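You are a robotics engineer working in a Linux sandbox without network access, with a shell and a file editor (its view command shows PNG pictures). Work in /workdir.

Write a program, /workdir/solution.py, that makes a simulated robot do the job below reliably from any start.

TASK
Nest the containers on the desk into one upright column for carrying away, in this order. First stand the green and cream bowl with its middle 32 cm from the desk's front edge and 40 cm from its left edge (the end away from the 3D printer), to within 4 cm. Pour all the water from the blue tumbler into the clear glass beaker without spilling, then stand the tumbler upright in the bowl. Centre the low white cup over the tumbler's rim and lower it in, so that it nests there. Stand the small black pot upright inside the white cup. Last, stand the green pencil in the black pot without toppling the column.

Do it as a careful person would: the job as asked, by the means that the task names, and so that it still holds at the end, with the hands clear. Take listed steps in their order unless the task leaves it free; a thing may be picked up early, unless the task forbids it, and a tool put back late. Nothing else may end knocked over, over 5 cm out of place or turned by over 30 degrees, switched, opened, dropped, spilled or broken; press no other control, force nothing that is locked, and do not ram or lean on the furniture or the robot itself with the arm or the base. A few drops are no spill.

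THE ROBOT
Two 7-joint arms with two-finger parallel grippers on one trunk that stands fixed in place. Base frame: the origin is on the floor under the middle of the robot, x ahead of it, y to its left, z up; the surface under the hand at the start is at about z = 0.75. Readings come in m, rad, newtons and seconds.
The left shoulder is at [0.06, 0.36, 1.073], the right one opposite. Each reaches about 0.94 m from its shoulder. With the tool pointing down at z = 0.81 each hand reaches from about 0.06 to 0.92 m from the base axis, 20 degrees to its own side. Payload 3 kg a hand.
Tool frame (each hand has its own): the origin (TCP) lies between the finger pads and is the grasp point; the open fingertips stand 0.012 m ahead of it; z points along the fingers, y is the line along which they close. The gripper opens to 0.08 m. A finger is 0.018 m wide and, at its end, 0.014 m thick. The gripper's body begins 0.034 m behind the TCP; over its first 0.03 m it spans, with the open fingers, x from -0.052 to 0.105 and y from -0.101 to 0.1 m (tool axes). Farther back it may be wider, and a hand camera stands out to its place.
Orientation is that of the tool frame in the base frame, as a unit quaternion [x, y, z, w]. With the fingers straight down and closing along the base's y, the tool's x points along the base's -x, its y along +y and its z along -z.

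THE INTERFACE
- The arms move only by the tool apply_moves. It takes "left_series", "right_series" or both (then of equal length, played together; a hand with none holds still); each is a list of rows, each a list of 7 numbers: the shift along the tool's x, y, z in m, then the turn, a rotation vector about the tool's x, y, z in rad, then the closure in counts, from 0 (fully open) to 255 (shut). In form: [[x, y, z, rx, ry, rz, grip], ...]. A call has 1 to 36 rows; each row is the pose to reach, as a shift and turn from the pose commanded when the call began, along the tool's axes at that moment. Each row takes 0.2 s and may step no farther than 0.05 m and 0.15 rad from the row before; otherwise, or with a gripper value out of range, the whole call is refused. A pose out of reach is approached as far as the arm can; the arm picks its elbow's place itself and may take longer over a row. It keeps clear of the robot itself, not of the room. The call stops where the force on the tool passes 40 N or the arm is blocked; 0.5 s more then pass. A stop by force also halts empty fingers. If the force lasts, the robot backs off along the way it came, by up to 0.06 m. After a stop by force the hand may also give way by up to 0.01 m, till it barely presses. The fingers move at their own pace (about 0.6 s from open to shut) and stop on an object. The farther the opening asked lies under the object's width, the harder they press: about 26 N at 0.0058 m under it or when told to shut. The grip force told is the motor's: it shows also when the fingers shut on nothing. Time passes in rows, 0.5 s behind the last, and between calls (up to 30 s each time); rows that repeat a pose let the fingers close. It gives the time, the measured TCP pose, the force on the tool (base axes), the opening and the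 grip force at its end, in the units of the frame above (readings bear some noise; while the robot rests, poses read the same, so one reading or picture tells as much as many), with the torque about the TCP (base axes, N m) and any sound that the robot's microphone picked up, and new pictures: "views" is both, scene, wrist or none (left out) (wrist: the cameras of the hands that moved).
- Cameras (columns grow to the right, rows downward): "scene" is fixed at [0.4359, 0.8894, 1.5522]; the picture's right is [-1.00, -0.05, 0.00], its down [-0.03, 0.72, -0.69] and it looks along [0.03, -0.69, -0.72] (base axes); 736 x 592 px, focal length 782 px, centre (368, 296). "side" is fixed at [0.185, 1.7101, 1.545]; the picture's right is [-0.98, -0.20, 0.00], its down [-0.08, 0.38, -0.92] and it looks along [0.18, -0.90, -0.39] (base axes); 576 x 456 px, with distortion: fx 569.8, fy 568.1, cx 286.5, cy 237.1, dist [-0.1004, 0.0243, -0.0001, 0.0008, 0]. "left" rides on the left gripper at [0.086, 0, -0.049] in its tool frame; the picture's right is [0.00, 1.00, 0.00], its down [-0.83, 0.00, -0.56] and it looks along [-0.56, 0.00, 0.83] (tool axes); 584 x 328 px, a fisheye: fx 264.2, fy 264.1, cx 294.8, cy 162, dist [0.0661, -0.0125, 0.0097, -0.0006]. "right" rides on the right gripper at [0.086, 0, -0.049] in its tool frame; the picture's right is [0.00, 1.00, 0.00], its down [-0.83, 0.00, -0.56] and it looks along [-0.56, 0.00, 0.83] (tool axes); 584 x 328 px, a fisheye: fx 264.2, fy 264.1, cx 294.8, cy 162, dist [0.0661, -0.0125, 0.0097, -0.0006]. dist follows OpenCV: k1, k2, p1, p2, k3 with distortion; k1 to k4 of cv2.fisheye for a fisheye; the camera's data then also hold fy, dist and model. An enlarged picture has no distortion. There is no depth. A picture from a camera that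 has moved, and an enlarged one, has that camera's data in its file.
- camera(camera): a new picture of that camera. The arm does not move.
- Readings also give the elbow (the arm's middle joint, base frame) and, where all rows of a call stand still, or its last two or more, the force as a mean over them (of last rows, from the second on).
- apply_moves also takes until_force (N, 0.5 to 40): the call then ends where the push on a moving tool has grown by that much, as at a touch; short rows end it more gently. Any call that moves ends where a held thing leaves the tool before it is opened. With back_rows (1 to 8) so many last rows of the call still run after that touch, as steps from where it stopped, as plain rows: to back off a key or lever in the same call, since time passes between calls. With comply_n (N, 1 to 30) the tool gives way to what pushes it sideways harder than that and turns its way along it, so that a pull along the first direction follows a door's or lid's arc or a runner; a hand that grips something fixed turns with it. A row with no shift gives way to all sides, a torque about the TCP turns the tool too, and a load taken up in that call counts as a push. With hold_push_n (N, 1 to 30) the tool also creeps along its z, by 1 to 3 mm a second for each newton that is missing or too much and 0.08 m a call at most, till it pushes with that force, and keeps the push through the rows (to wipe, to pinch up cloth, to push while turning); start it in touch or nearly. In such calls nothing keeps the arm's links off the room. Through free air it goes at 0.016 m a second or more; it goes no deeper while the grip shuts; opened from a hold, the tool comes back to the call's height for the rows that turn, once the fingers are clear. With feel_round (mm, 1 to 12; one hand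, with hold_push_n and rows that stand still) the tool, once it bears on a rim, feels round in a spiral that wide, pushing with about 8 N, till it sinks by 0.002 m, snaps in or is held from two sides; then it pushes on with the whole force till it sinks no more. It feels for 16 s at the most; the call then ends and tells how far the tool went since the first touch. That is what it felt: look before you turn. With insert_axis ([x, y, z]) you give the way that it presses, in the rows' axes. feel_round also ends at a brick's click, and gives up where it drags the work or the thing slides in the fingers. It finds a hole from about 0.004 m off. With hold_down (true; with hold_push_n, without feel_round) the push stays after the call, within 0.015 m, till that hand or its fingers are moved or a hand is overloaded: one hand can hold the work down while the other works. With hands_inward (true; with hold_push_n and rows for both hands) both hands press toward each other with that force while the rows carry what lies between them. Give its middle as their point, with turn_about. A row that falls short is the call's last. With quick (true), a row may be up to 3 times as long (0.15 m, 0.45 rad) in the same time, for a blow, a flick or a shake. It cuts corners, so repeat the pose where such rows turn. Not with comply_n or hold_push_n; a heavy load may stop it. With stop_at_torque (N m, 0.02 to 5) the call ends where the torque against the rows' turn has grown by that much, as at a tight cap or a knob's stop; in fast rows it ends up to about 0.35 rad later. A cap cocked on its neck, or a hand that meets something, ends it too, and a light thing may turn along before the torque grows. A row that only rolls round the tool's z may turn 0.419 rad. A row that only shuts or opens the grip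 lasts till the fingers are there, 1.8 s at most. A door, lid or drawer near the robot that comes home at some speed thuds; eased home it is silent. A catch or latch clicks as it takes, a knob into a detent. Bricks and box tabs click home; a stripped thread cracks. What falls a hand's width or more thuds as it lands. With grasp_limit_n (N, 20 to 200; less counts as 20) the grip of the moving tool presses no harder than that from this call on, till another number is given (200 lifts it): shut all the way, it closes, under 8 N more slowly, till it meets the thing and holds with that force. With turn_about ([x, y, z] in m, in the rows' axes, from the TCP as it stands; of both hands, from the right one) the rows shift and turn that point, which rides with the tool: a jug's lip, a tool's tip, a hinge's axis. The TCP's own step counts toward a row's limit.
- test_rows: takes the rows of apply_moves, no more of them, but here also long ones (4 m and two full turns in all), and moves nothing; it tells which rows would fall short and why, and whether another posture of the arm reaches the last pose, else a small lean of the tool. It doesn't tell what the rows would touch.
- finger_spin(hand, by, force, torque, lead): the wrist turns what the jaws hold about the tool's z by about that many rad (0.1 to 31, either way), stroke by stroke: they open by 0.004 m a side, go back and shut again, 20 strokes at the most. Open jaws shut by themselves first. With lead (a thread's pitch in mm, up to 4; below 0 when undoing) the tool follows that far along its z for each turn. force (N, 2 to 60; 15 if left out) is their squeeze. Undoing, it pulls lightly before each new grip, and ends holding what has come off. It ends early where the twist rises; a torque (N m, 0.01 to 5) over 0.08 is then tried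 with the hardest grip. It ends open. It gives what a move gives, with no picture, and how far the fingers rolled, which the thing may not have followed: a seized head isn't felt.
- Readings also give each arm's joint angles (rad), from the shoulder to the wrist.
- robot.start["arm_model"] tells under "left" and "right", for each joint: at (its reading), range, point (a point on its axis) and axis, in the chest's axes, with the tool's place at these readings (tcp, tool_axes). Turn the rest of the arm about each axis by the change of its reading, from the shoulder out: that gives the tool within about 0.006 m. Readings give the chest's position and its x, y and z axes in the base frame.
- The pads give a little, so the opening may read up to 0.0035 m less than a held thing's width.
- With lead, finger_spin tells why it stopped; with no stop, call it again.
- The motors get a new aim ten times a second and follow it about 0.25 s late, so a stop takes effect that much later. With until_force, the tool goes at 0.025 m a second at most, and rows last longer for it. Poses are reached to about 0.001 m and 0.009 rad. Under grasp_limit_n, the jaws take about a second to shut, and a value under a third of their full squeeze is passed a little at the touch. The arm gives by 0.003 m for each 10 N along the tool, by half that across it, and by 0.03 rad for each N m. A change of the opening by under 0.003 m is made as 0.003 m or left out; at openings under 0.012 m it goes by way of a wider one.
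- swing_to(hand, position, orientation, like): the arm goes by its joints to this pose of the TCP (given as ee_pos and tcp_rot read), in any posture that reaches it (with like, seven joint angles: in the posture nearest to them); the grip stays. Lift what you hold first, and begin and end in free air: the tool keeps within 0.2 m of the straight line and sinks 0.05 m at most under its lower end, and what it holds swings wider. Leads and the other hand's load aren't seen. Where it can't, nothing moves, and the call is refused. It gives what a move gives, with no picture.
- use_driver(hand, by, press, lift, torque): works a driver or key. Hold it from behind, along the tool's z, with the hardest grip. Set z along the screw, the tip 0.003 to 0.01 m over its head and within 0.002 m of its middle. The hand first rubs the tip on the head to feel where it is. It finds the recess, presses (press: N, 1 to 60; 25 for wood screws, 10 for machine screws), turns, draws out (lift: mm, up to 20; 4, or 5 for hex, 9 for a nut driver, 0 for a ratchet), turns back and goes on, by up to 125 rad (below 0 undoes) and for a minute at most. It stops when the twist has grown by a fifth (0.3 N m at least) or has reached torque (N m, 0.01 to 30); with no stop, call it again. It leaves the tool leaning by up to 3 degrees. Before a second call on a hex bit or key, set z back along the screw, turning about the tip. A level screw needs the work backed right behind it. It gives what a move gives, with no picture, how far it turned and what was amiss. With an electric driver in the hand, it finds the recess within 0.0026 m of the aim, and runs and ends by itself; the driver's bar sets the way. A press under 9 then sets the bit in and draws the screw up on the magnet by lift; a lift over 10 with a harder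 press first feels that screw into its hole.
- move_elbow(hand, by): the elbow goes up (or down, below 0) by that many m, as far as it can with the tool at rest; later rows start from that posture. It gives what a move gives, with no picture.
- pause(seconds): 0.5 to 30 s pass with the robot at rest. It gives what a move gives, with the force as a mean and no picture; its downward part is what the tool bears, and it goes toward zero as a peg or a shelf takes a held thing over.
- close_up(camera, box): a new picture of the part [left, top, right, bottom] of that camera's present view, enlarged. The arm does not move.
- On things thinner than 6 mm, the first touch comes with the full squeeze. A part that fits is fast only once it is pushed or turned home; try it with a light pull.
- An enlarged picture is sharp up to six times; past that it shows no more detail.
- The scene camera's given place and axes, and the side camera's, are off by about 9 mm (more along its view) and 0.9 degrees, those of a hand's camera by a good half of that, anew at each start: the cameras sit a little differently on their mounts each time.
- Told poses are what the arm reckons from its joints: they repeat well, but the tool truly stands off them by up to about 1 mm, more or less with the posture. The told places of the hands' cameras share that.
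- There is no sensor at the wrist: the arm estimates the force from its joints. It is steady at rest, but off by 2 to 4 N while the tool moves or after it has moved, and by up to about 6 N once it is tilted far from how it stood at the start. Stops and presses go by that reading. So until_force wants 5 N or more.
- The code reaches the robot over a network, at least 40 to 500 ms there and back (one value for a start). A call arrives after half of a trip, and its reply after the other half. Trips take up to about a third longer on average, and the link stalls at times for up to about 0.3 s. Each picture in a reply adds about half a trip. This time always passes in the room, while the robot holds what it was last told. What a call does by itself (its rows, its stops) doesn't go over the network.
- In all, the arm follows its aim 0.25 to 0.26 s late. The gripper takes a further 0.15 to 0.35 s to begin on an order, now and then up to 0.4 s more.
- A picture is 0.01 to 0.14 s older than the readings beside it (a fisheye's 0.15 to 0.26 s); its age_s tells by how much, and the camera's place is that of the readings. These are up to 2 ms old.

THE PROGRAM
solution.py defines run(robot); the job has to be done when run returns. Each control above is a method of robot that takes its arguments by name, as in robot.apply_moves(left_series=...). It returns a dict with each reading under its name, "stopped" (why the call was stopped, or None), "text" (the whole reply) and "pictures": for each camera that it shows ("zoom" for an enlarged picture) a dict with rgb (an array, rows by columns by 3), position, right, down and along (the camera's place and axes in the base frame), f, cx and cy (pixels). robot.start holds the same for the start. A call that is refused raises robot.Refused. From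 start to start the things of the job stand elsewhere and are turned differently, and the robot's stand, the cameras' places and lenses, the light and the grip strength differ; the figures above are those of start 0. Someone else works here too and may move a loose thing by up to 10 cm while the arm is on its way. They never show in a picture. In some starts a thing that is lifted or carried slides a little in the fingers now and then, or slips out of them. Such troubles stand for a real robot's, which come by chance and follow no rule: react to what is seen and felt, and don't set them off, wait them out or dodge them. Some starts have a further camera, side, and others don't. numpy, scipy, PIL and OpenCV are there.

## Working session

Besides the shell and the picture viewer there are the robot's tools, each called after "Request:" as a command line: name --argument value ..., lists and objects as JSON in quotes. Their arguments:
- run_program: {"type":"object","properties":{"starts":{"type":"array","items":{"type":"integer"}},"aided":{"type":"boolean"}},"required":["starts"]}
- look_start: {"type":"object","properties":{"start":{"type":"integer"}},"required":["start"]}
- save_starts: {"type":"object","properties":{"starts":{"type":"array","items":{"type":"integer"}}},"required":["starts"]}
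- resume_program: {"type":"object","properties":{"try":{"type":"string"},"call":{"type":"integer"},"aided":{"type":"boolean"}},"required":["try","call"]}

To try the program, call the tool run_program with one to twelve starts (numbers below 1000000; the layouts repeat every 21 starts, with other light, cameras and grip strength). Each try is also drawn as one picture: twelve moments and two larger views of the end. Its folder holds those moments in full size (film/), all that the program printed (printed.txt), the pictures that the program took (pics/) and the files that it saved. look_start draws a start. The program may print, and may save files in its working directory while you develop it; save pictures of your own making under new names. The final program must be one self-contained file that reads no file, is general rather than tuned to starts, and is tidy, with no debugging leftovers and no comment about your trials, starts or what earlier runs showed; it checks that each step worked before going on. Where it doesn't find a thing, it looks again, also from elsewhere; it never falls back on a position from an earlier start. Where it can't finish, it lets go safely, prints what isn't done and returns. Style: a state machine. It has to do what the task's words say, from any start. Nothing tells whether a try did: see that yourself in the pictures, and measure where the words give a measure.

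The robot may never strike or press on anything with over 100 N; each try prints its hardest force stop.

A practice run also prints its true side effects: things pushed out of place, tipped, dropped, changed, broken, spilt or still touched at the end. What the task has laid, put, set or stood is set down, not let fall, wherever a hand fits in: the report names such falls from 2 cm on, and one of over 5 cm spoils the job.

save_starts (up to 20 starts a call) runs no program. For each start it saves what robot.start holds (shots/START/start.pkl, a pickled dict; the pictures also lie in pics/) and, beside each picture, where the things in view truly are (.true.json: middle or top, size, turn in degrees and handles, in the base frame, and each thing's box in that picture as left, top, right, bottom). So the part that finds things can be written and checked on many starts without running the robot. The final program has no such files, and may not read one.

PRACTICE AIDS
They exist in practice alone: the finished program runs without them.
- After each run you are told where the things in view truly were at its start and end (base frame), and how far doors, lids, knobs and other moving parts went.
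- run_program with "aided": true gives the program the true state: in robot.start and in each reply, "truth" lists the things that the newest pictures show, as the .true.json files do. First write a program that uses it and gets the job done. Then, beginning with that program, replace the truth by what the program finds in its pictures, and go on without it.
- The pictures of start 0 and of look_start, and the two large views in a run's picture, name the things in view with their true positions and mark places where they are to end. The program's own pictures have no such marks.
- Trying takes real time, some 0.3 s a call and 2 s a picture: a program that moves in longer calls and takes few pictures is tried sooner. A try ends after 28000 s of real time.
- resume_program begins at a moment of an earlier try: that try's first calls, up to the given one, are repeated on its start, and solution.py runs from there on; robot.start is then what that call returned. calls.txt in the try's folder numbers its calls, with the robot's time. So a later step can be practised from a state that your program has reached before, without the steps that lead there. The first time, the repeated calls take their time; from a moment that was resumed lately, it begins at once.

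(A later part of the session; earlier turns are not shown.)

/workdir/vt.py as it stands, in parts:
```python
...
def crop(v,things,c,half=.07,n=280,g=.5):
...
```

View /workdir/o.png

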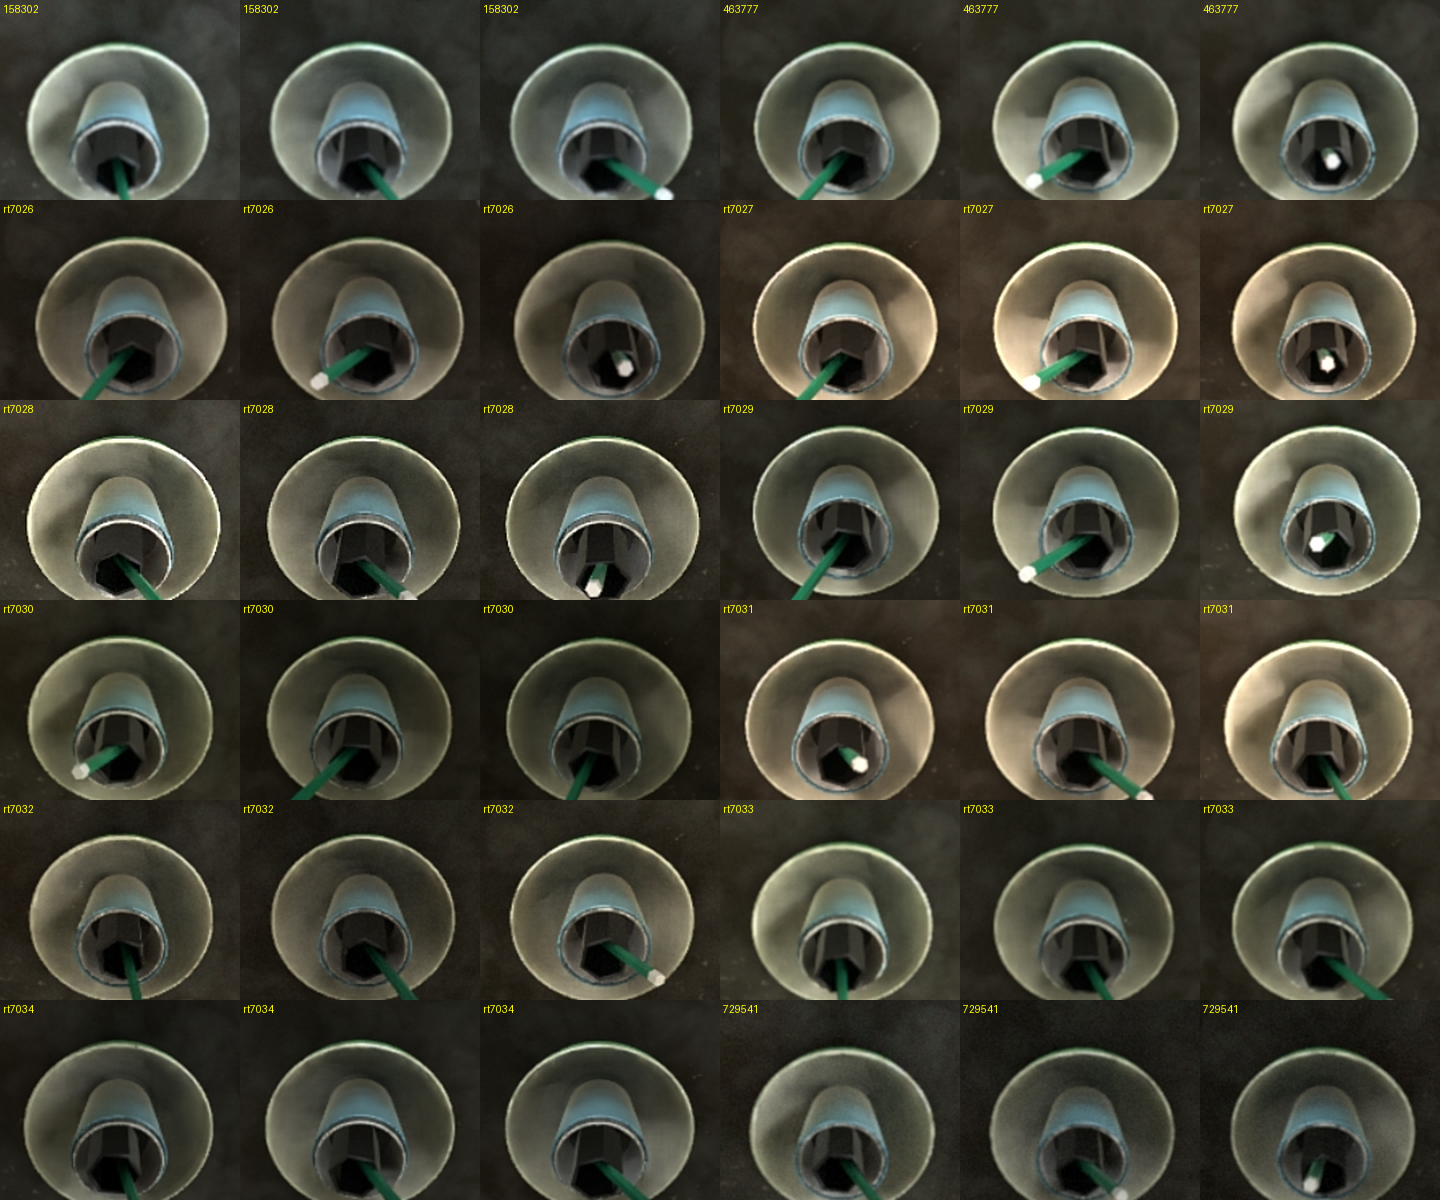

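View /workdir/runs/039_start7026/film.png

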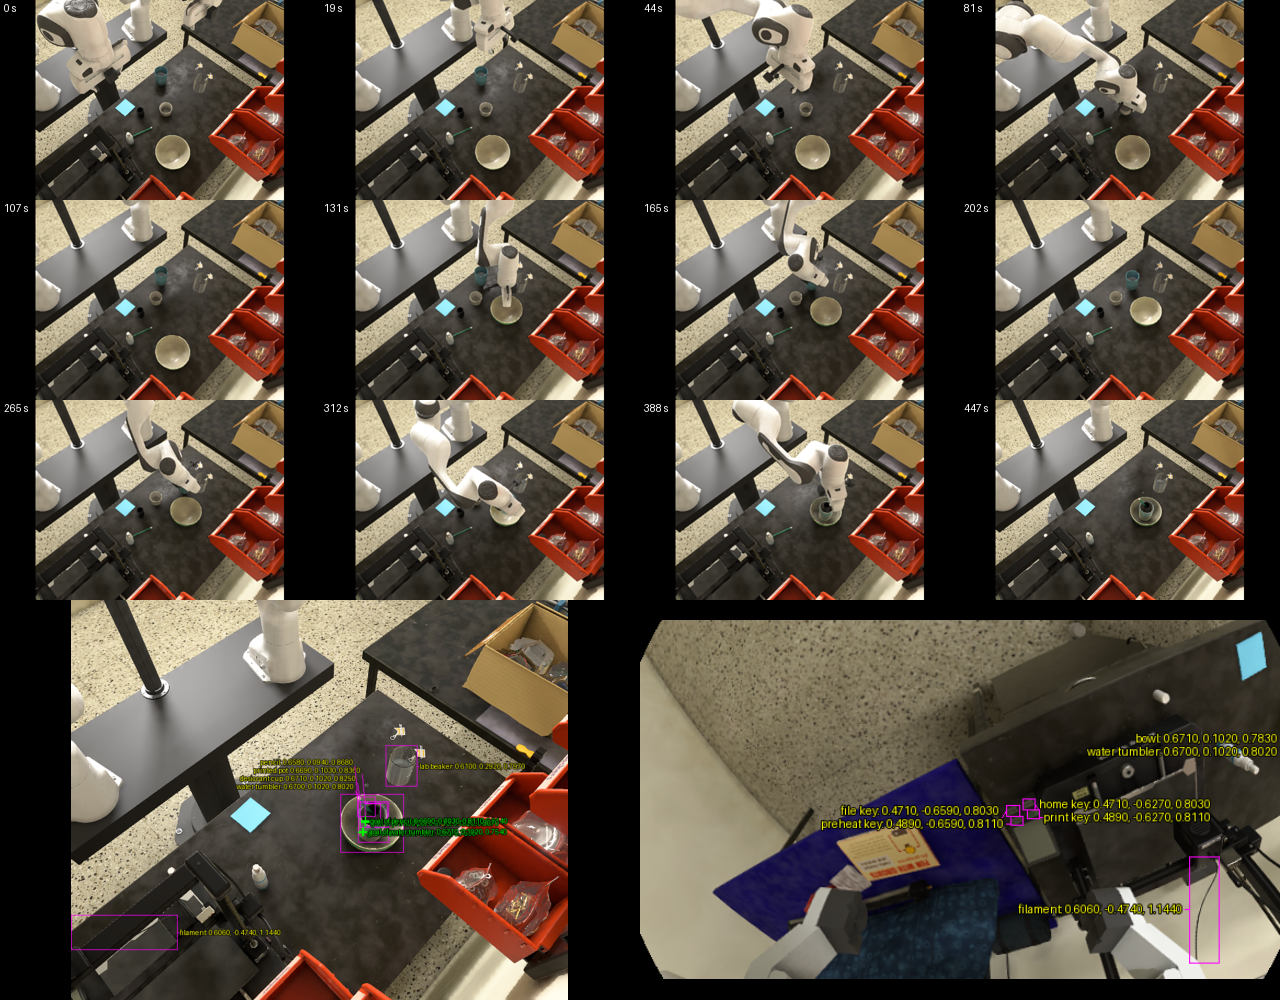

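```bash
cd /workdir && sed -n 1,620p solution.py | cut -c1-130 | head -c 29500
```

```text
"""Nest the containers on the desk into one column: bowl, tumbler, cup, pot, pencil.

Both hand cameras survey the desk and are calibrated on what they see.  A state machine then
works through the job.  Each step looks at its thing again from close by, plans a clear way,
checks the grip and checks the result.

A tool pose is [x, y, z, yaw, pitch, roll] in the base frame.  With all angles zero the fingers
point down and the camera is on the robot's side.  Yaw is about the vertical and is not wrapped,
so that it tells how far the wrist is wound.  Pitch tips the fingers away from the camera's side.
"""
from collections import Counter
from contextlib import suppress
from copy import copy
from dataclasses import dataclass
from enum import Enum, auto

import cv2
import numpy as np
from scipy import ndimage
from scipy.spatial.transform import Rotation

UP = np.array([0.0, 0.0, 1.0])
DESK_Z = 0.75
BOWL_SPOT = (0.32, -0.40)
BOWL_LEEWAY = 0.032


class Setback(Exception):
    """A step did not work out; the state machine recovers and tries again."""


# --------------------------------------------------------------------------------------------
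# Geometry

def unit(v):
    v = np.asarray(v, float)
    return v / np.maximum(np.linalg.norm(v, axis=-1, keepdims=True), 1e-12)


def dot(a, b):
    return np.sum(a * b, axis=-1)


def heading(angle):
    return np.stack([np.cos(angle), np.sin(angle), np.zeros_like(angle, float)], -1)


def leaning(tilt, bearing):
    """Directions that lean from the vertical by `tilt`, toward the heading `bearing`."""
    return np.sin(tilt)[:, None] * heading(bearing) + np.outer(np.cos(tilt), UP)


def turn(axis, angle):
    """Rotation matrices about one unit axis, for any array of angles."""
    k = np.cross(np.eye(3), axis)
    angle = np.asarray(angle, float)[..., None, None]
    return np.eye(3) + np.sin(angle) * k + (1 - np.cos(angle)) * (k @ k)


def frame(pose):
    """The tool's axes (columns) at one or many poses."""
    pose = np.asarray(pose, float)
    x, y, z = np.eye(3)
    return turn(z, pose[..., 3]) @ turn(y, np.pi - pose[..., 4]) @ turn(x, pose[..., 5])


def tilt_of(up):
    """The pitch and roll at which the direction `up`, given in tool axes, is vertical."""
    return np.arcsin(np.clip(-up[0], -1, 1)), np.arctan2(-up[1], -up[2])


def pose_from(position, axes, near_yaw):
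    pitch, roll = tilt_of(axes[2])
    rest = axes @ frame([0, 0, 0, 0, pitch, roll]).T
    yaw = np.arctan2(rest[1, 0], rest[0, 0])
    return np.array([*position, near_yaw + (yaw - near_yaw + np.pi) % (2 * np.pi) - np.pi, pitch, roll])


def shifted(pose, shift):
    """The pose(s) moved by a shift in base axes."""
    shift = np.asarray(shift, float)
    return pose + np.concatenate([shift, np.zeros_like(shift)], -1)


def raised(pose, height):
    return shifted(pose, np.multiply.outer(height, UP))


def carried(pose, spheres):
    """Spheres [x, y, z, radius] given in tool axes, as they lie at the pose(s)."""
    centres = pose[..., None, :3] + spheres[:, :3] @ np.swapaxes(frame(pose), -1, -2)
    return np.concatenate([centres, np.broadcast_to(spheres[:, 3:], centres.shape[:-1] + (1,))], -1)


def pose_grid(*columns):
    """Every combination of the given values, one array for each column."""
    return [grid.ravel() for grid in np.meshgrid(*columns, indexing="ij")]


def as_spheres(points):
    """Each point as a set of one sphere of no size."""
    return np.concatenate([points, np.zeros_like(points[..., :1])], -1)[..., None, :]


def side_axes(axis):
    """Two unit vectors square to the axis and to each other."""
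    first = unit(np.cross(axis, [0.48, 0.6, 0.64]))
    return first, np.cross(axis, first)


# --------------------------------------------------------------------------------------------
# The things and the room

# A tone weighs the logarithms of red, green and blue so that it drops by 1 or more at a thing's edge.
WHITE = (3.5, 0, 0)
BLUE = (-8, 4, 4)
NOT_BLUE = (8, -4, -4)
GREEN_OVER_RED = (-4, 4, 0)
GREEN_OVER_BLUE = (0, 4, -4)
LIT_GREEN = (-1.5, 3.5, 0)
PALE_BLUE = (0, 0, 3.3)
BLACK = (-2.2, -2.2, -2.2)
GLASS = (2.7, 2.7, 2.7)
LIGHTER_OR_DARKER = (2.2, 2.2, 2.2)


@dataclass(frozen=True)
class Shape:
    """A thing as a blunt cone, which shows its tone between the heights `seen` and within the
    radius `mouth` of its opening.
    The next thing of the column rests in it at the height `floor`."""
    name: str
    height: float
    foot_radius: float
    rim_radius: float
    tone: tuple
    seen: tuple
    floor: float = 0.0
    mouth: float = 0.0

    def radius_at(self, height):
        return self.foot_radius + (self.rim_radius - self.foot_radius) * height / self.height


BOWL = Shape("bowl", 0.065, 0.056, 0.0777, WHITE, (0.061, 0.065), floor=0.004)
TUMBLER = Shape("tumbler", 0.095, 0.032, 0.0362, BLUE, (0, 0.0945), floor=0.049)
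BEAKER = Shape("beaker", 0.095, 0.034, 0.035, GLASS, (0, 0.095), mouth=0.033)
CUP = Shape("cup", 0.045, 0.028, 0.033, WHITE, (0, 0.0442), floor=0.004)
POT = Shape("pot", 0.058, 0.018, 0.018, BLACK, (0, 0.058), floor=0.004, mouth=0.0148)
PENCIL = Shape("pencil", 0.127, 0.0036, 0.0036, LIT_GREEN, (0.001, 0.126))
BOTTLE = Shape("spray bottle", 0.114, 0.0155, 0.0155, PALE_BLUE, (0, 0.075))
TOWER = Shape("printed tower", 0.247, 0.024, 0.024, BLACK, (0, 0.247))
WATER = Shape("water", 0.001, 0.0295, 0.0295, NOT_BLUE, (0, 0.001))
CONTAINERS = (TUMBLER, CUP, POT)
COLUMN = (BOWL, *CONTAINERS, PENCIL)


@dataclass(frozen=True, eq=False)
class Thing:
    """A shape at a place: `foot` is the middle of its bottom, `axis` points to its top."""
    shape: Shape
    foot: np.ndarray
    axis: np.ndarray

    @property
    def top(self):
        return self.foot + self.shape.height * self.axis

    @property
    def middle(self):
        return (self.foot + self.top) / 2

    @property
    def upright(self):
        return self.axis[..., 2] > 0.97

    @property
    def vertical(self):
        return np.abs(self.axis[..., 2]) > 0.97

    @property
    def stands(self):
        return self.axis[..., 2] > 0.5

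    @property
    def fallen(self):
        return self.shape in CONTAINERS and not self.upright

    @property
    def tone(self):
        """A pot that lies on the desk mirrors the lamps, and may be lighter than the desk."""
        lies = np.all(self.axis[..., 2] < 0.2) and np.all(self.middle[..., 2] < DESK_Z + 0.04)
        return LIGHTER_OR_DARKER if self.shape is POT and lies else self.shape.tone

    def moved(self, shift, rotation=np.eye(3), about=np.zeros(3)):
        return Thing(self.shape, about + rotation @ (self.foot - about) + shift, rotation @ self.axis)

    def reversed(self):
        return Thing(self.shape, self.top, -self.axis)

    def in_tool(self, pose):
        axes = frame(pose)
        return self.moved(-axes.T @ pose[:3], axes.T)

    def in_base(self, pose):
        return self.moved(pose[:3], frame(pose))

    def distance_to(self, other):
        """How far the end that moved most is from where it is on `other`."""
        return np.linalg.norm([self.foot - other.foot, self.top - other.top], axis=-1).max(0)

    def spheres(self, count=None):
        """Points on the thing's surface, as spheres of no size."""
        a, b = side_axes(self.axis)
        angle = np.linspace(0, 2 * np.pi, count or (16 if self.shape is BOWL else 10), endpoint=False)[:, None]
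        ring = np.cos(angle) * a + np.sin(angle) * b
        points = [self.foot[None]]
        for height in np.linspace(0, self.shape.height, 4):
            points.append(self.foot + height * self.axis + self.shape.radius_at(height) * ring)
        return np.pad(np.concatenate(points), ((0, 0), (0, 1)))


# Space to keep out of, as (x range, y range, z range) from the desk's front left corner.
KEEP_OUT = np.array([
    [(0.10, 0.48), (-1.25, -0.767), (0.0, 0.075)],    # printer base and bed
    [(0.26, 0.46), (-1.25, -0.757), (0.0, 0.215)],    # gantry, motor and leads
    [(0.19, 0.30), (-1.25, -0.825), (0.0, 0.24)],     # print head
    [(0.26, 0.36), (-1.25, -0.758), (0.0, 0.70)],     # printer frame
    [(0.17, 0.45), (-1.25, -0.80), (0.42, 0.75)],     # spool
    [(0.51, 0.62), (-0.81, -0.70), (0.0, 0.07)],      # power supply
    [(0.465, 0.62), (-0.245, -0.155), (0.0, 0.02)],   # small parts along the wall
    [(0.503, 0.537), (-0.097, -0.063), (0.0, 0.247)],  # printed tower
    [(0.69, 0.90), (-1.50, 1.00), (0.0, 1.50)],       # wall
    [(0.52, 0.70), (-1.25, 0.00), (0.46, 1.00)],      # bins on the wall
    [(-0.16, 0.70), (0.08, 1.00), (0.0, 0.025)],      # next desk
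    [(0.14, 0.56), (0.16, 0.60), (0.0, 0.205)],       # carton on it
])
DESK_SIZE = np.array([0.60, 0.76])
TOWER_SPOT = (0.52, -0.08)


class Room:
    """Where things are.  Every obstacle is an upright prism with a rounded-rectangle plan."""

    def __init__(self):
        self.corner = None
        self.desk_axes = np.eye(3)
        self.things = {}
        self.stacked = []
        self.last_seen = {}

    def on_desk(self, x, y):
        """The base-frame point that lies x behind the front edge and -y from the left edge."""
        return self.corner + np.multiply.outer(x, self.desk_axes[:, 0]) + np.multiply.outer(y, self.desk_axes[:, 1])

    def within_desk(self, points, margin=0.0):
        local = (points - self.corner) @ self.desk_axes
        return ((local[..., 0] > margin) & (local[..., 0] < DESK_SIZE[0] - margin)
                & (local[..., 1] < -margin) & (local[..., 1] > margin - DESK_SIZE[1]))

    def note(self, thing):
        """Put in a thing's new place.  What stands in the bowl goes with the bowl."""
        for shape in self.stacked[1:] if thing.shape is BOWL else ():
            self.things[shape] = self.things[shape].moved(thing.foot - self.things[BOWL].foot)
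        self.things[thing.shape] = thing
        self.last_seen[thing.shape] = thing.middle

    def over_bowl(self, thing):
        return BOWL in self.things and np.linalg.norm((thing.middle - self.things[BOWL].foot)[:2]) < BOWL.rim_radius

    def bowl_is_placed(self):
        return BOWL in self.things and np.linalg.norm(self.things[BOWL].foot - self.on_desk(*BOWL_SPOT)) < BOWL_LEEWAY

    def seat(self, shape):
        """Where the foot of a thing comes to rest in the column."""
        under = self.things[COLUMN[COLUMN.index(shape) - 1]]
        return under.foot + under.shape.floor * under.axis

    def prisms(self, skip):
        """Rows of [x, y, cos, sin, half length, half width, corner radius, bottom, top]."""
        rows = []
        for (x0, x1), (y0, y1), (z0, z1) in KEEP_OUT:
            centre = self.on_desk((x0 + x1) / 2, (y0 + y1) / 2)
            rows.append([*centre[:2], *self.desk_axes[:2, 0], (x1 - x0) / 2, (y1 - y0) / 2, 0,
                         DESK_Z + z0, DESK_Z + z1])
        for shape, thing in self.things.items():
            if shape not in skip:
                level = np.hypot(*thing.axis[:2])
                along = thing.axis[:2] / level if level > 1e-6 else (1, 0)
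                top = max(thing.foot[2], thing.top[2]) + level * shape.rim_radius
                rows.append([*thing.middle[:2], *along, level * shape.height / 2, 0, shape.rim_radius, DESK_Z, top])
        return np.array(rows)

    def plan_distance(self, spheres, skip):
        prisms = self.prisms(skip)
        x, y, cos, sin, length, width, radius = prisms[:, :7].T
        dx, dy = spheres[..., 0:1] - x, spheres[..., 1:2] - y
        along = np.maximum(np.abs(dx * cos + dy * sin) - length, 0)
        across = np.maximum(np.abs(dy * cos - dx * sin) - width, 0)
        return np.maximum(np.hypot(along, across) - radius, 0), prisms[:, 7], prisms[:, 8]

    def gap(self, spheres, skip=()):
        """The least distance from each set of spheres to any obstacle (not the desk top)."""
        level, bottom, top = self.plan_distance(spheres, skip)
        z = spheres[..., 2:3]
        upright = np.maximum(np.maximum(z - top, bottom - z), 0)
        return (np.hypot(level, upright).min(-1) - spheres[..., 3]).min(-1)

    def lift_needed(self, spheres, margin, skip=()):
        """How far each set of spheres has to rise to pass over everything by the margin."""
        level, bottom, top = self.plan_distance(spheres, skip)
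        reach = (spheres[..., 3] + margin[..., None])[..., None]
        over = top + np.sqrt(np.maximum(reach ** 2 - level ** 2, 0)) - spheres[..., 2:3]
        return np.where((level < reach) & (bottom <= DESK_Z), over, -np.inf).max((-1, -2))


def height_over_desk(spheres):
    return (spheres[..., 2] - spheres[..., 3]).min(-1) - DESK_Z


# --------------------------------------------------------------------------------------------
# The arms

FULL_OPENING = 0.08
EMPTY_GRIP = 0.0012
SHUT = 255
FINGER_TIP = 0.012
FINGER_HALF_WIDTH = 0.009

HAND = np.array(
    [(x, y, -0.044, 0.0105) for x in (-0.011, 0.011) for y in np.linspace(-0.091, 0.091, 11)]
    + [(0, y, z, 0.028) for z in (-0.068, -0.095) for y in np.linspace(-0.078, 0.078, 7)]
    + [(-0.037, 0, z, 0.022) for z in (-0.06, -0.074)]
    + [(0.094, 0, -0.066, 0.021), (0.068, 0, -0.08, 0.012), (0.046, 0, -0.09, 0.012)]
    + [(-0.018, y, -0.132, 0.036) for y in (-0.06, 0.06)]
    + [(0, 0, z, 0.049) for z in (-0.135, -0.16, -0.19, -0.22, -0.25)])


def fingers(opening):
    half = opening / 2
    one = np.array([(-0.003, half + 0.007, 0.005, 0.008), (0.003, half + 0.007, 0.005, 0.008),
                    (0, half + 0.009, -0.008, 0.011), (0, half + 0.017, -0.023, 0.012)])
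    return np.concatenate([one, one * [1, -1, 1, 1]])


class Link:
    """Passes calls to the robot and keeps its newest readings."""

    def __init__(self, robot):
        self.robot = robot
        self.readings = dict(robot.start)

    def call(self, name, **arguments):
        try:
            reply = getattr(self.robot, name)(**arguments)
        except self.robot.Refused as refusal:
            raise Setback(f"the robot refused {name}: {refusal}") from refusal
        self.readings.update(reply)
        return reply


@dataclass(frozen=True)
class Pace:
    """The longest step and turn of one row, and over how many rows the speed builds up."""
    step: float
    angle: float
    ramp: int


FREE = Pace(0.038, 0.125, 2)
CARRY = Pace(0.022, 0.09, 2)
BRIMFUL = Pace(0.016, 0.06, 3)
CREEP = Pace(0.008, 0.04, 1)
POURING = Pace(0.004, 0.028, 2)


class Arm:
    """One arm: its kinematics, its moves, what it holds (a Thing in tool axes) and the view of that as taken.
    It waits at `rest`, beside the robot; the way from there to the desk leads through `gate`."""

    MOST_ROWS = 36
    EASY_POSTURE = np.array([0.3, 0.1, 0.0, 2.0, 0.0, 1.25, 0.3])

    def __init__(self, link, side):
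        self.link, self.side = link, side
        self.outward = 1 if side == "left" else -1
        model = link.readings["arm_model"][side]
        chest = np.array(link.readings["chest position"])
        self.zero = np.array(model["at"])
        self.low, self.high = np.array(model["range"]).T
        self.points = np.array(model["point"]) + chest
        self.axes = unit(model["axis"])
        self.tcp = np.array(model["tcp"]) + chest
        self.tool_axes = np.array(model["tool_axes"]).T
        self.rest = np.array([0.24, 0.62 * self.outward, 1.17, 0.5 * self.outward, 0, 0])
        self.gate = np.array([0.33, 0.12 + 0.24 * self.outward, 1.17, 0, 0, 0])
        self.yaw = 0.0
        self.closure = 0
        self.held = None
        self.as_taken = None

    def read(self, name):
        return np.array(self.link.readings[f"{self.side}_{name}"], float)

    @property
    def pose(self):
        return pose_from(self.read("ee_pos"), Rotation.from_quat(self.read("tcp_rot")).as_matrix(), self.yaw)

    @property
    def width(self):
        return float(self.read("width"))

    @property
    def parked(self):
        return np.linalg.norm(self.pose[:3] - self.rest[:3]) < 0.02

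    def forward(self, joints):
        """The tool's place and axes, and every joint's point and axis, for many postures."""
        rotation, offset = np.broadcast_to(np.eye(3), (len(joints), 3, 3)), 0.0
        points, axes = [], []
        for point, axis, angle in zip(self.points, self.axes, (joints - self.zero).T):
            points.append(rotation @ point + offset)
            axes.append(rotation @ axis)
            rotation = rotation @ turn(axis, angle)
            offset = points[-1] - rotation @ point
        return rotation @ self.tcp + offset, rotation @ self.tool_axes, np.stack(points, 1), np.stack(axes, 1)

    def step_toward(self, joints, position, axes, elbow_pull=0.0):
        """One damped least-squares step that keeps off the joint limits, as the robot's own do."""
        tcp, tool, points, joint_axes = self.forward(joints)
        twist = np.cross(tool, axes, axis=1).sum(2) / 2
        error = np.concatenate([position - tcp, 0.3 * twist], 1)
        jacobian = np.swapaxes(np.concatenate([np.cross(joint_axes, tcp[:, None] - points), 0.3 * joint_axes], 2), 1, 2)
        wish = 0.5 * (np.clip(joints, self.low + 0.25, self.high - 0.25) - joints)
        wish[:, 2] -= elbow_pull * joints[:, 2]
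        rest = error - (jacobian @ wish[..., None])[..., 0]
        square = jacobian @ np.swapaxes(jacobian, 1, 2) + 2e-4 * np.eye(6)
        change = wish + (np.swapaxes(jacobian, 1, 2) @ np.linalg.solve(square, rest[..., None]))[..., 0]
        change /= np.maximum(1, np.abs(change).max(1, keepdims=True) / 0.5)
        return np.clip(joints + change, self.low, self.high), np.linalg.norm(error, axis=1)

    def trace(self, paths, joints, elbow_pull=0.0):
        """Follow many paths from the given joints.  Gives the joints and the room that is left
        at each pose: the least angle to a joint limit or a stretched elbow, 0 if out of reach."""
        joints = np.broadcast_to(joints, (len(paths), 7))
        postures, slack = [], []
        for poses, axes in zip(np.swapaxes(paths, 0, 1), np.swapaxes(frame(paths), 0, 1)):
            for _ in range(3):
                joints, miss = self.step_toward(joints, poses[:, :3], axes, elbow_pull)
            room = np.minimum(np.minimum(joints - self.low, self.high - joints).min(1), joints[:, 3] - 0.6)
            postures.append(joints)
            slack.append(np.where(miss < 0.006, np.maximum(room, 0), 0))
        return np.stack(postures, 1), np.stack(slack, 1)

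    def trace_afresh(self, paths):
        """As `trace`, with each path reached from an easy posture."""
        tcp, tool, _, _ = self.forward(self.EASY_POSTURE[None])
        lead = np.linspace(np.broadcast_to(pose_from(tcp[0], tool[0], 0.0), paths[:, 0].shape), paths[:, 0], 8, axis=1)
        postures, slack = self.trace(np.concatenate([lead[:, 1:], paths], 1), self.EASY_POSTURE, 0.01)
        return postures[:, 7:], slack[:, 7:]

    def links(self, joints):
        """Spheres around the wrist joint, the forearm and the elbow."""
        _, _, points, axes = self.forward(joints.reshape(-1, 7))
        wrist, elbow = points[:, 5], points[:, 3]
        centres = [wrist + offset * axes[:, 5] for offset in (-0.055, 0, 0.055)]
        centres += [wrist + part * (elbow - wrist) for part in (0.25, 0.5, 0.75, 1)]
        radii = np.broadcast_to([[0.058], [0.058], [0.058], [0.085], [0.075], [0.075], [0.09]], (len(wrist), 7, 1))
        return np.concatenate([np.stack(centres, 1), radii], 2).reshape(joints.shape[:-1] + (7, 4))

    def rows(self, poses):
        """The poses as rows for the robot: shifts and turns from where the tool is."""
        here = self.pose
        axes = frame(here)
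        turns = Rotation.from_matrix(axes.T @ frame(poses)).as_rotvec()
        for before, now in zip(turns, turns[1:]):
            other = now - 2 * np.pi * unit(now)
            if np.linalg.norm(other - before) < np.linalg.norm(now - before):
                now[:] = other
        return [[*shift, *rotation, self.closure]
                for shift, rotation in zip(((poses[:, :3] - here[:3]) @ axes).tolist(), turns.tolist())]

    def play(self, poses, **options):
        """One call of apply_moves.  Gives the reason why it stopped early, or None."""
        reply = self.link.call("apply_moves", **{f"{self.side}_series": self.rows(poses)}, **options)
        self.yaw = poses[np.argmin(np.linalg.norm(poses[:, :3] - self.read("ee_pos"), axis=1)), 3] \
            if reply["stopped"] else poses[-1, 3]
        return reply["stopped"]

    def glide(self, waypoints, pace, **options):
        """Go smoothly through the waypoints.  Gives the reason for an early stop, or None."""
        path = np.vstack([self.pose, waypoints])
        steps = np.diff(path, axis=0)
        effort = np.maximum(np.linalg.norm(steps[:, :3], axis=1) / pace.step,
                            np.linalg.norm(steps[:, 3:], axis=1) / pace.angle)
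        along = np.concatenate([[0], np.cumsum(effort + 1e-9)])
        legs = int(np.ceil(along[-1] / (self.MOST_ROWS - pace.ramp - 2)))
        index = np.arange(int(np.ceil(along[-1] / legs)) + pace.ramp)
        speed = np.minimum(np.minimum(index + 1, index[::-1] + 1) / (pace.ramp + 1), 1)
        progress = np.append(np.cumsum(speed) / speed.sum(), 1)
        for leg in range(legs):
            marks = (leg + progress) * along[-1] / legs
            stop = self.play(np.stack([np.interp(marks, along, column) for column in path.T], 1), **options)
            if stop:
                return stop
        return None

    def go(self, waypoints, pace, **options):
        """As `glide`, where any stop or shortfall is a setback."""
        stop = self.glide(waypoints, pace, **options)
        if stop:
            raise Setback(f"the {self.side} arm stopped: {stop}")
        miss = self.pose - np.atleast_2d(waypoints)[-1]
        if np.linalg.norm(miss[:3]) > 0.008 or np.linalg.norm(miss[3:]) > 0.06:
            raise Setback(f"the {self.side} arm fell short of its pose")

    def aim_opening(self, opening):
        """Set the opening that the fingers take during the next move."""
        self.closure = int(round(SHUT * np.clip(1 - opening / FULL_OPENING, 0, 1)))

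    def set_opening(self, opening):
        self.aim_opening(opening)
        self.play(np.tile(self.pose, (3, 1)))


# --------------------------------------------------------------------------------------------
# Seeing

LENS_LIMIT = 1.08
OUTLINE_ERROR = 0.0007
MOUNT_ERROR = np.array([0.004, 0.004, 0.006, 0.006, 0.006, 0.006])
STANDING = np.diag([0.004, 0.004, 0, 0, 0, 0])
LYING = np.diag([0.003, 0.003, 0, 0, 0, 0.08])
PERCHED = np.diag([0.004, 0.004, 0.004, 0.08, 0.08, 0.08])
FLOATING = np.diag([0.002, 0.002, 0.003, 0, 0, 0])
DESK_CHAMFER = 0.003
MOVED_RADIUS = 0.14
FALLEN_RADIUS = 0.25
DOUBTFUL, LIKELY, CLEAR, CERTAIN = 0.3, 0.48, 0.66, 0.86
FALLEN_EVIDENCE = 0.8
MOUTH_DARKNESS = 5.5
UNPAINTED = 0.01
PAINT_OVER_POT = np.linspace(0.064, 0.112, 13)
PAINTED = 0.4
FAINT_PAINT = 0.3
BESIDE_POT = 0.016

# Where a fallen thing can be propped up by the bowl: ranges of its radius, height and outward tilt.
AGAINST_BOWL = ((0.09, 0.12), (0.028, 0.04), (-75, 76))
ON_BOWL = ((0.04, 0.076), (0.06, 0.105), (-30, 91))

# How a container shows in the column: the radii and heights of a patch on it, and a tone in which
# the given share of that patch exceeds the bowl's inside by the given amount.
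SIGNS = {
    TUMBLER: ([0.034], [0.06, 0.07, 0.08, 0.09], BLUE, 0.15, 1.3),
    CUP: ([0.018, 0.022, 0.026, 0.03], [0.045], NOT_BLUE, 0.75, -2.3),
    POT: ([0.003, 0.006, 0.009, 0.012], [0.056], BLACK, 0.5, 4.0),
}

# One finger of the shut gripper: its two parts, and the seam between its dark pad and its light body.
FINGER_PARTS = np.array([[(x, y, z) for x in (-0.0115, 0.0115) for y, z in section] for section in (
    [(0, 0.013), (0.016, 0.013), (-0.001, -0.012), (0.021, -0.012)],
    [(0.002, -0.012), (0.021, -0.012), (0.008, -0.045), (0.04, -0.045)])])
PAD_SEAM = np.array([(0.0097, 0.0086, 0.011), (0.0097, 0.0086, -0.004), (-0.0097, 0.0084, -0.004)])


def outline(thing, eye, count):
    """Points of a thing's outline as seen from the eye, the outward direction at each, and which
    of them show.  The thing may stand for many: its foot and axis can be arrays."""
    shape = thing.shape
    foot, axis = thing.foot[..., None, :], thing.axis[..., None, :]
    eye_height = dot(eye - foot, axis)
    radial = eye - foot - eye_height[..., None] * axis
    near = unit(radial)
    side = np.cross(axis, near)
    graze = shape.radius_at(eye_height) / np.linalg.norm(radial, axis=-1)

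    low, high = shape.seen
    flank_part = (high - low) / (high - low + 3 * shape.rim_radius + 0.02)
    ring = np.linspace(-np.pi, np.pi, 2 * round(count * (1 - flank_part) / 2), endpoint=False) + 0 * graze
    flank = np.linspace(low, high, int(count * flank_part / 2) + 2)[1:-1]
    flank_angle = np.arccos(np.clip(graze, -1, 1)) + 0 * flank
    wall_shows = np.cos(ring) > graze
    parts = [(ring, low, shape.radius_at(low), wall_shows != (eye_height < low)),
             (ring, high, shape.radius_at(high), wall_shows != (eye_height > high))]
    if shape.mouth:
        parts.append((ring, high, shape.mouth, eye_height > high + 0.01))
    parts += [(sign * flank_angle, flank, shape.radius_at(flank), np.abs(graze) < 1) for sign in (-1, 1)]
    angle, height, radius, shows = (np.concatenate(column, -1)[..., None]
                                    for column in zip(*[np.broadcast_arrays(*part) for part in parts]))

    out = np.cos(angle) * near + np.sin(angle) * side
    points = foot + height * axis + radius * out
    tangent = np.where((height > low) & (height < high), axis, np.cross(axis, out))
    normal = unit(np.cross(points - eye, tangent))
    return points, normal * np.sign(dot(normal, out))[..., None], shows[..., 0]


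class View:
    """One picture of a hand camera.  `mount` is how far that camera sits off its told place and
    axes, as a shift and a turn; the array is shared, so that calibration corrects all views."""

    def __init__(self, picture, mount, pose, opening, held):
        self.mount, self.pose, self.opening = mount, pose, opening
        self.held = [held.in_base(pose)] if held else []
        self.told_place = np.array(picture["position"])
        self.told_axes = np.array([picture["right"], picture["down"], picture["along"]]).T
        self.centre = np.array([picture["cx"], picture["cy"]])
        self.focal = np.array([picture["f"], picture["fy"]])
        self.distortion = [*picture["dist"][::-1], 1]
        self.logs = np.log(cv2.GaussianBlur(picture["rgb"].astype(np.float32), (0, 0), 0.8) + 8)

    @property
    def place(self):
        return self.told_place + self.told_axes @ self.mount[:3]

    def project(self, points, limit=LENS_LIMIT):
        axes = self.told_axes @ Rotation.from_rotvec(self.mount[3:]).as_matrix()
        local = (points - self.place) @ axes
        off_axis = np.sqrt(local[..., :1] ** 2 + local[..., 1:2] ** 2) + 1e-12
```

```bash
cd /workdir && ls runs/039_start7027/pics | tr '\n' ' '; echo; cat ends.py; sed -n 1,200p runs/039_start7027/calls.txt | cut -c1-110 | sed -n 35,85p
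```

```text
000_left.json 000_left.png 000_right.json 000_right.png 000_scene.json 000_scene.png 000_side.json 000_side.png 004_left.json 004_left.png 006_left.json 006_left.png 009_left.json 009_left.png 011_left.json 011_left.png 018_right.json 018_right.png 020_right.json 020_right.png 023_right.json 023_right.png 025_right.json 025_right.png 034_left.json 034_left.png 036_left.json 036_left.png 040_left.json 040_left.png 042_left.json 042_left.png 044_left.json 044_left.png 047_left.json 047_left.png 054_left.json 054_left.png 057_left.json 057_left.png 059_left.json 059_left.png 063_left.json 063_left.png 065_left.json 065_left.png 067_left.json 067_left.png 070_left.json 070_left.png 072_left.json 072_left.png 075_left.json 075_left.png 077_left.json 077_left.png 086_left.json 086_left.png 088_left.json 088_left.png 095_left.json 095_left.png 098_left.json 098_left.png 100_left.json 100_left.png 103_left.json 103_left.png 105_left.json 105_left.png 108_left.json 108_left.png 110_left.json 110_left.png 117_left.json 117_left.png 119_left.json 119_left.png 122_left.json 122_left.png 125_left.json 125_left.png 127_left.json 127_left.png 129_left.json 129_left.png 132_left.json 132_left.png 138_left.json 138_left.png 141_left.json 141_left.png 143_left.json 143_left.png 146_left.json 146_left.png 148_left.json 148_left.png 150_left.json 150_left.png 153_left.json 153_left.png 161_left.json 161_left.png 163_left.json 163_left.png 165_left.json 165_left.png 
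import sys,glob
from PIL import Image,ImageDraw
runs=sorted(glob.glob(sys.argv[1]))
W=Image.new('RGB',(6*240,200*((len(runs)+1)//2)))
for i,r in enumerate(runs):
    fs=sorted(f for f in glob.glob(f'{r}/pics/*.png') if '/000_' not in f)[-3:]
    for j,f in enumerate(fs):
        im=Image.open(f).convert('RGB').crop((202,30,382,180)).resize((240,200),Image.LANCZOS); ImageDraw.Draw(im).text((3,3),r[-6:],fill='yellow'); W.paste(im,(240*(j+3*(i%2)),200*(i//2)))
W.save('o.png')
35 88.5 s camera
36 92.4 s apply_moves
37 92.6 s camera
38 94.0 s apply_moves
39 95.9 s apply_moves
40 97.9 s apply_moves
41 99.8 s apply_moves
42 101.7 s apply_moves
43 101.8 s camera
44 108.5 s apply_moves
45 108.7 s camera
46 110.8 s apply_moves
47 110.9 s camera
48 112.3 s apply_moves
49 114.7 s apply_moves
50 114.9 s camera
51 116.7 s apply_moves
52 116.9 s camera
53 118.7 s apply_moves
54 118.9 s camera
55 122.5 s apply_moves
56 122.7 s camera
57 125.9 s apply_moves
58 126.1 s camera
59 129.3 s apply_moves
60 129.5 s camera
61 135.3 s apply_moves
62 135.5 s camera
63 141.3 s apply_moves
64 147.0 s apply_moves
65 153.7 s pause
66 155.3 s pause
67 163.1 s apply_moves
68 163.2 s camera
69 166.7 s apply_moves
70 166.8 s camera
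71 168.3 s apply_moves
72 172.4 s apply_moves
73 174.1 s apply_moves
74 176.0 s apply_moves
75 177.9 s apply_moves
76 178.1 s camera
77 182.3 s apply_moves
78 182.5 s camera
79 184.5 s apply_moves
80 184.7 s camera
81 186.1 s apply_moves
82 188.4 s apply_moves
83 188.6 s camera
84 190.9 s apply_moves
85 191.1 s camera
```

```bash
cd /workdir && cat > pours.py <<'E'
import glob,sys,re
from PIL import Image,ImageDraw
runs=sorted(glob.glob(sys.argv[1]))
W=Image.new('RGB',(4*380,3*330))
for i,r in enumerate(runs):
    f=sorted(glob.glob(f'{r}/film/11_*.png'))[0]
    im=Image.open(f).convert('RGB')
    w,h=im.size
    im=im.crop((int(w*.38),int(h*.18),int(w*.9),int(h*.74))).resize((380,330),Image.LANCZOS)
    ImageDraw.Draw(im).text((3,3),r[-6:],fill='yellow'); W.paste(im,(380*(i%4),330*(i//4)))
W.save('o.png'); print(w,h)
E
python pours.py 'runs/039_*'; grep -n "def \|^class " solution.py | sed -n 75,220p
```

```text
640 400
651:    def sample(self, tone, pixels):
659:    def greenness(self, points):
663:    def edges(self, tone, points, normals, tolerance, steps):
675:    def support(self, thing, tolerance, count):
682:    def misfit(self, tone, points, normals, tolerance):
695:def fit(views, things, freedom, tolerances, mounts=()):
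703:    def equations(view, tone, points, normals, tolerance, index=None):
736:def merit(views, thing, tolerance=0.0015, count=60):
742:def evidence(views, thing, tolerance=0.0015, count=60):
748:def in_view(views, thing):
753:def refit(views, thing, freedom, tolerance=0.004):
757:def best_of(views, candidates, tolerance, freedom):
769:def standing_at(shape, feet):
773:def tone_map(views, tone, points):
779:def is_bare(views, feet, radius):
786:def patch(thing, radii, heights):
792:def contrast(views, tone, points, share, ground):
802:def shows_in(views, thing, bowl):
809:def right_way_up(views, pot):
816:def shows_water(view):
823:def as_slid(view):
834:def paint_end(view):
842:def paint_over_pot(views, pencils):
855:def greenest(views, pencils):
867:def as_swung(view, as_taken):
878:class Eyes:
881:    def __init__(self, link, room):
886:    def look(self, arm):
890:    def screened(self, views, shape, over_bowl=False):
899:    def calibrate(self, views):
915:    def find_desk(self, views):
919:        def first_edge(angles, outward, offsets, span):
937:    def survey(self, views):
964:    def free_grid(self, shape, spacing, near, radius):
971:    def search_standing(self, views, shape, near, radius, upside_down=False):
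976:    def search_lying(self, views, shape, near, radius):
993:    def search_at_bowl(self, views, shape, radii, heights, tilts):
1001:    def seek(self, views, shape, near=None, least=LIKELY):
1009:    def seek_fallen(self, views, shape, near):
1027:    def confirm(self, views, shape):
1047:    def refresh(self, view, focus=None):
1059:    def seek_in_column(self, views, shape, known=None):
1074:    def seek_standing_pencil(self, views):
1087:    def check_column(self, views):
1118:def poses_at(positions, yaw, pitch, roll=0.0):
1122:def tip_depth(pitch):
1127:def grips(thing):
1152:def bearing_of(thing):
1156:def righting_grips(thing, depths):
1169:def lengthwise_grips(thing):
1177:def first_lift(thing):
1182:def as_held(thing, pose):
1188:def can_stand(held):
1193:def standing_poses(held, foot, yaws):
1201:def pouring_paths(held, beaker, yaws, swerve):
1217:def legs(way, level):
1224:def strain(gap, slack):
1230:class Planner:
1233:    def __init__(self, room):
1236:    def path_costs(self, arm, paths, gap):
1246:    def grip_costs(self, arm, thing):
1253:    def standing_costs(self, arm, held, foot):
1263:    def pours(self, arm, held):
1273:    def pouring_costs(self, arm, held):
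1277:    def best_grip(self, arms, thing, stages):
1304:    def ranked(arm, goals, costs, purpose):
1313:    def tracks(start, goal):
1324:    def way(self, arm, goal):
1363:class State(Enum):
1396:class Job:
1400:    def __init__(self, robot):
1411:    def run(self):
1442:    def next_state(self):
1458:    def fallen(self):
1461:    def report(self):
1472:    def survey(self):
1491:    def make_room(self):
1496:    def place_bowl(self):
1507:    def pour(self):
1527:    def stack(self, shape):
1529:        def seat():
1546:    def inspect(self):
1560:    def stand_up(self):
1567:    def recover(self):
1574:    def bowl_place(self):
1584:    def in_the_way(self, foot):
1590:    def room_at(self, feet, shape):
1596:    def free_place(self, shape):
1609:    def travel(self, arm, goals, pace):
1623:    def rise(self, arm):
1629:    def park(self, arm):
1634:    def bring_in(self, arm):
1645:    def approach(self, shape, stages):
1665:    def take(self, shape, *stages):
1690:    def holds(arm, held):
1696:    def check_width(self, arm, held):
1700:    def check_grip(self, arm):
1709:    def note_slip(self, arm, held):
1719:    def tip(self, arm, path):
1734:    def put(self, arm, foot, over=()):
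1769:    def put_on_desk(self, arm, foot):
1774:    def set_aside(self, shape):
1779:    def part_with(self, arm):
1785:    def release(self, arm):
1795:    def set_down(self, arm):
1797:        def lowered(pose):
1811:    def let_go(self, arm):
1826:def run(robot):
```

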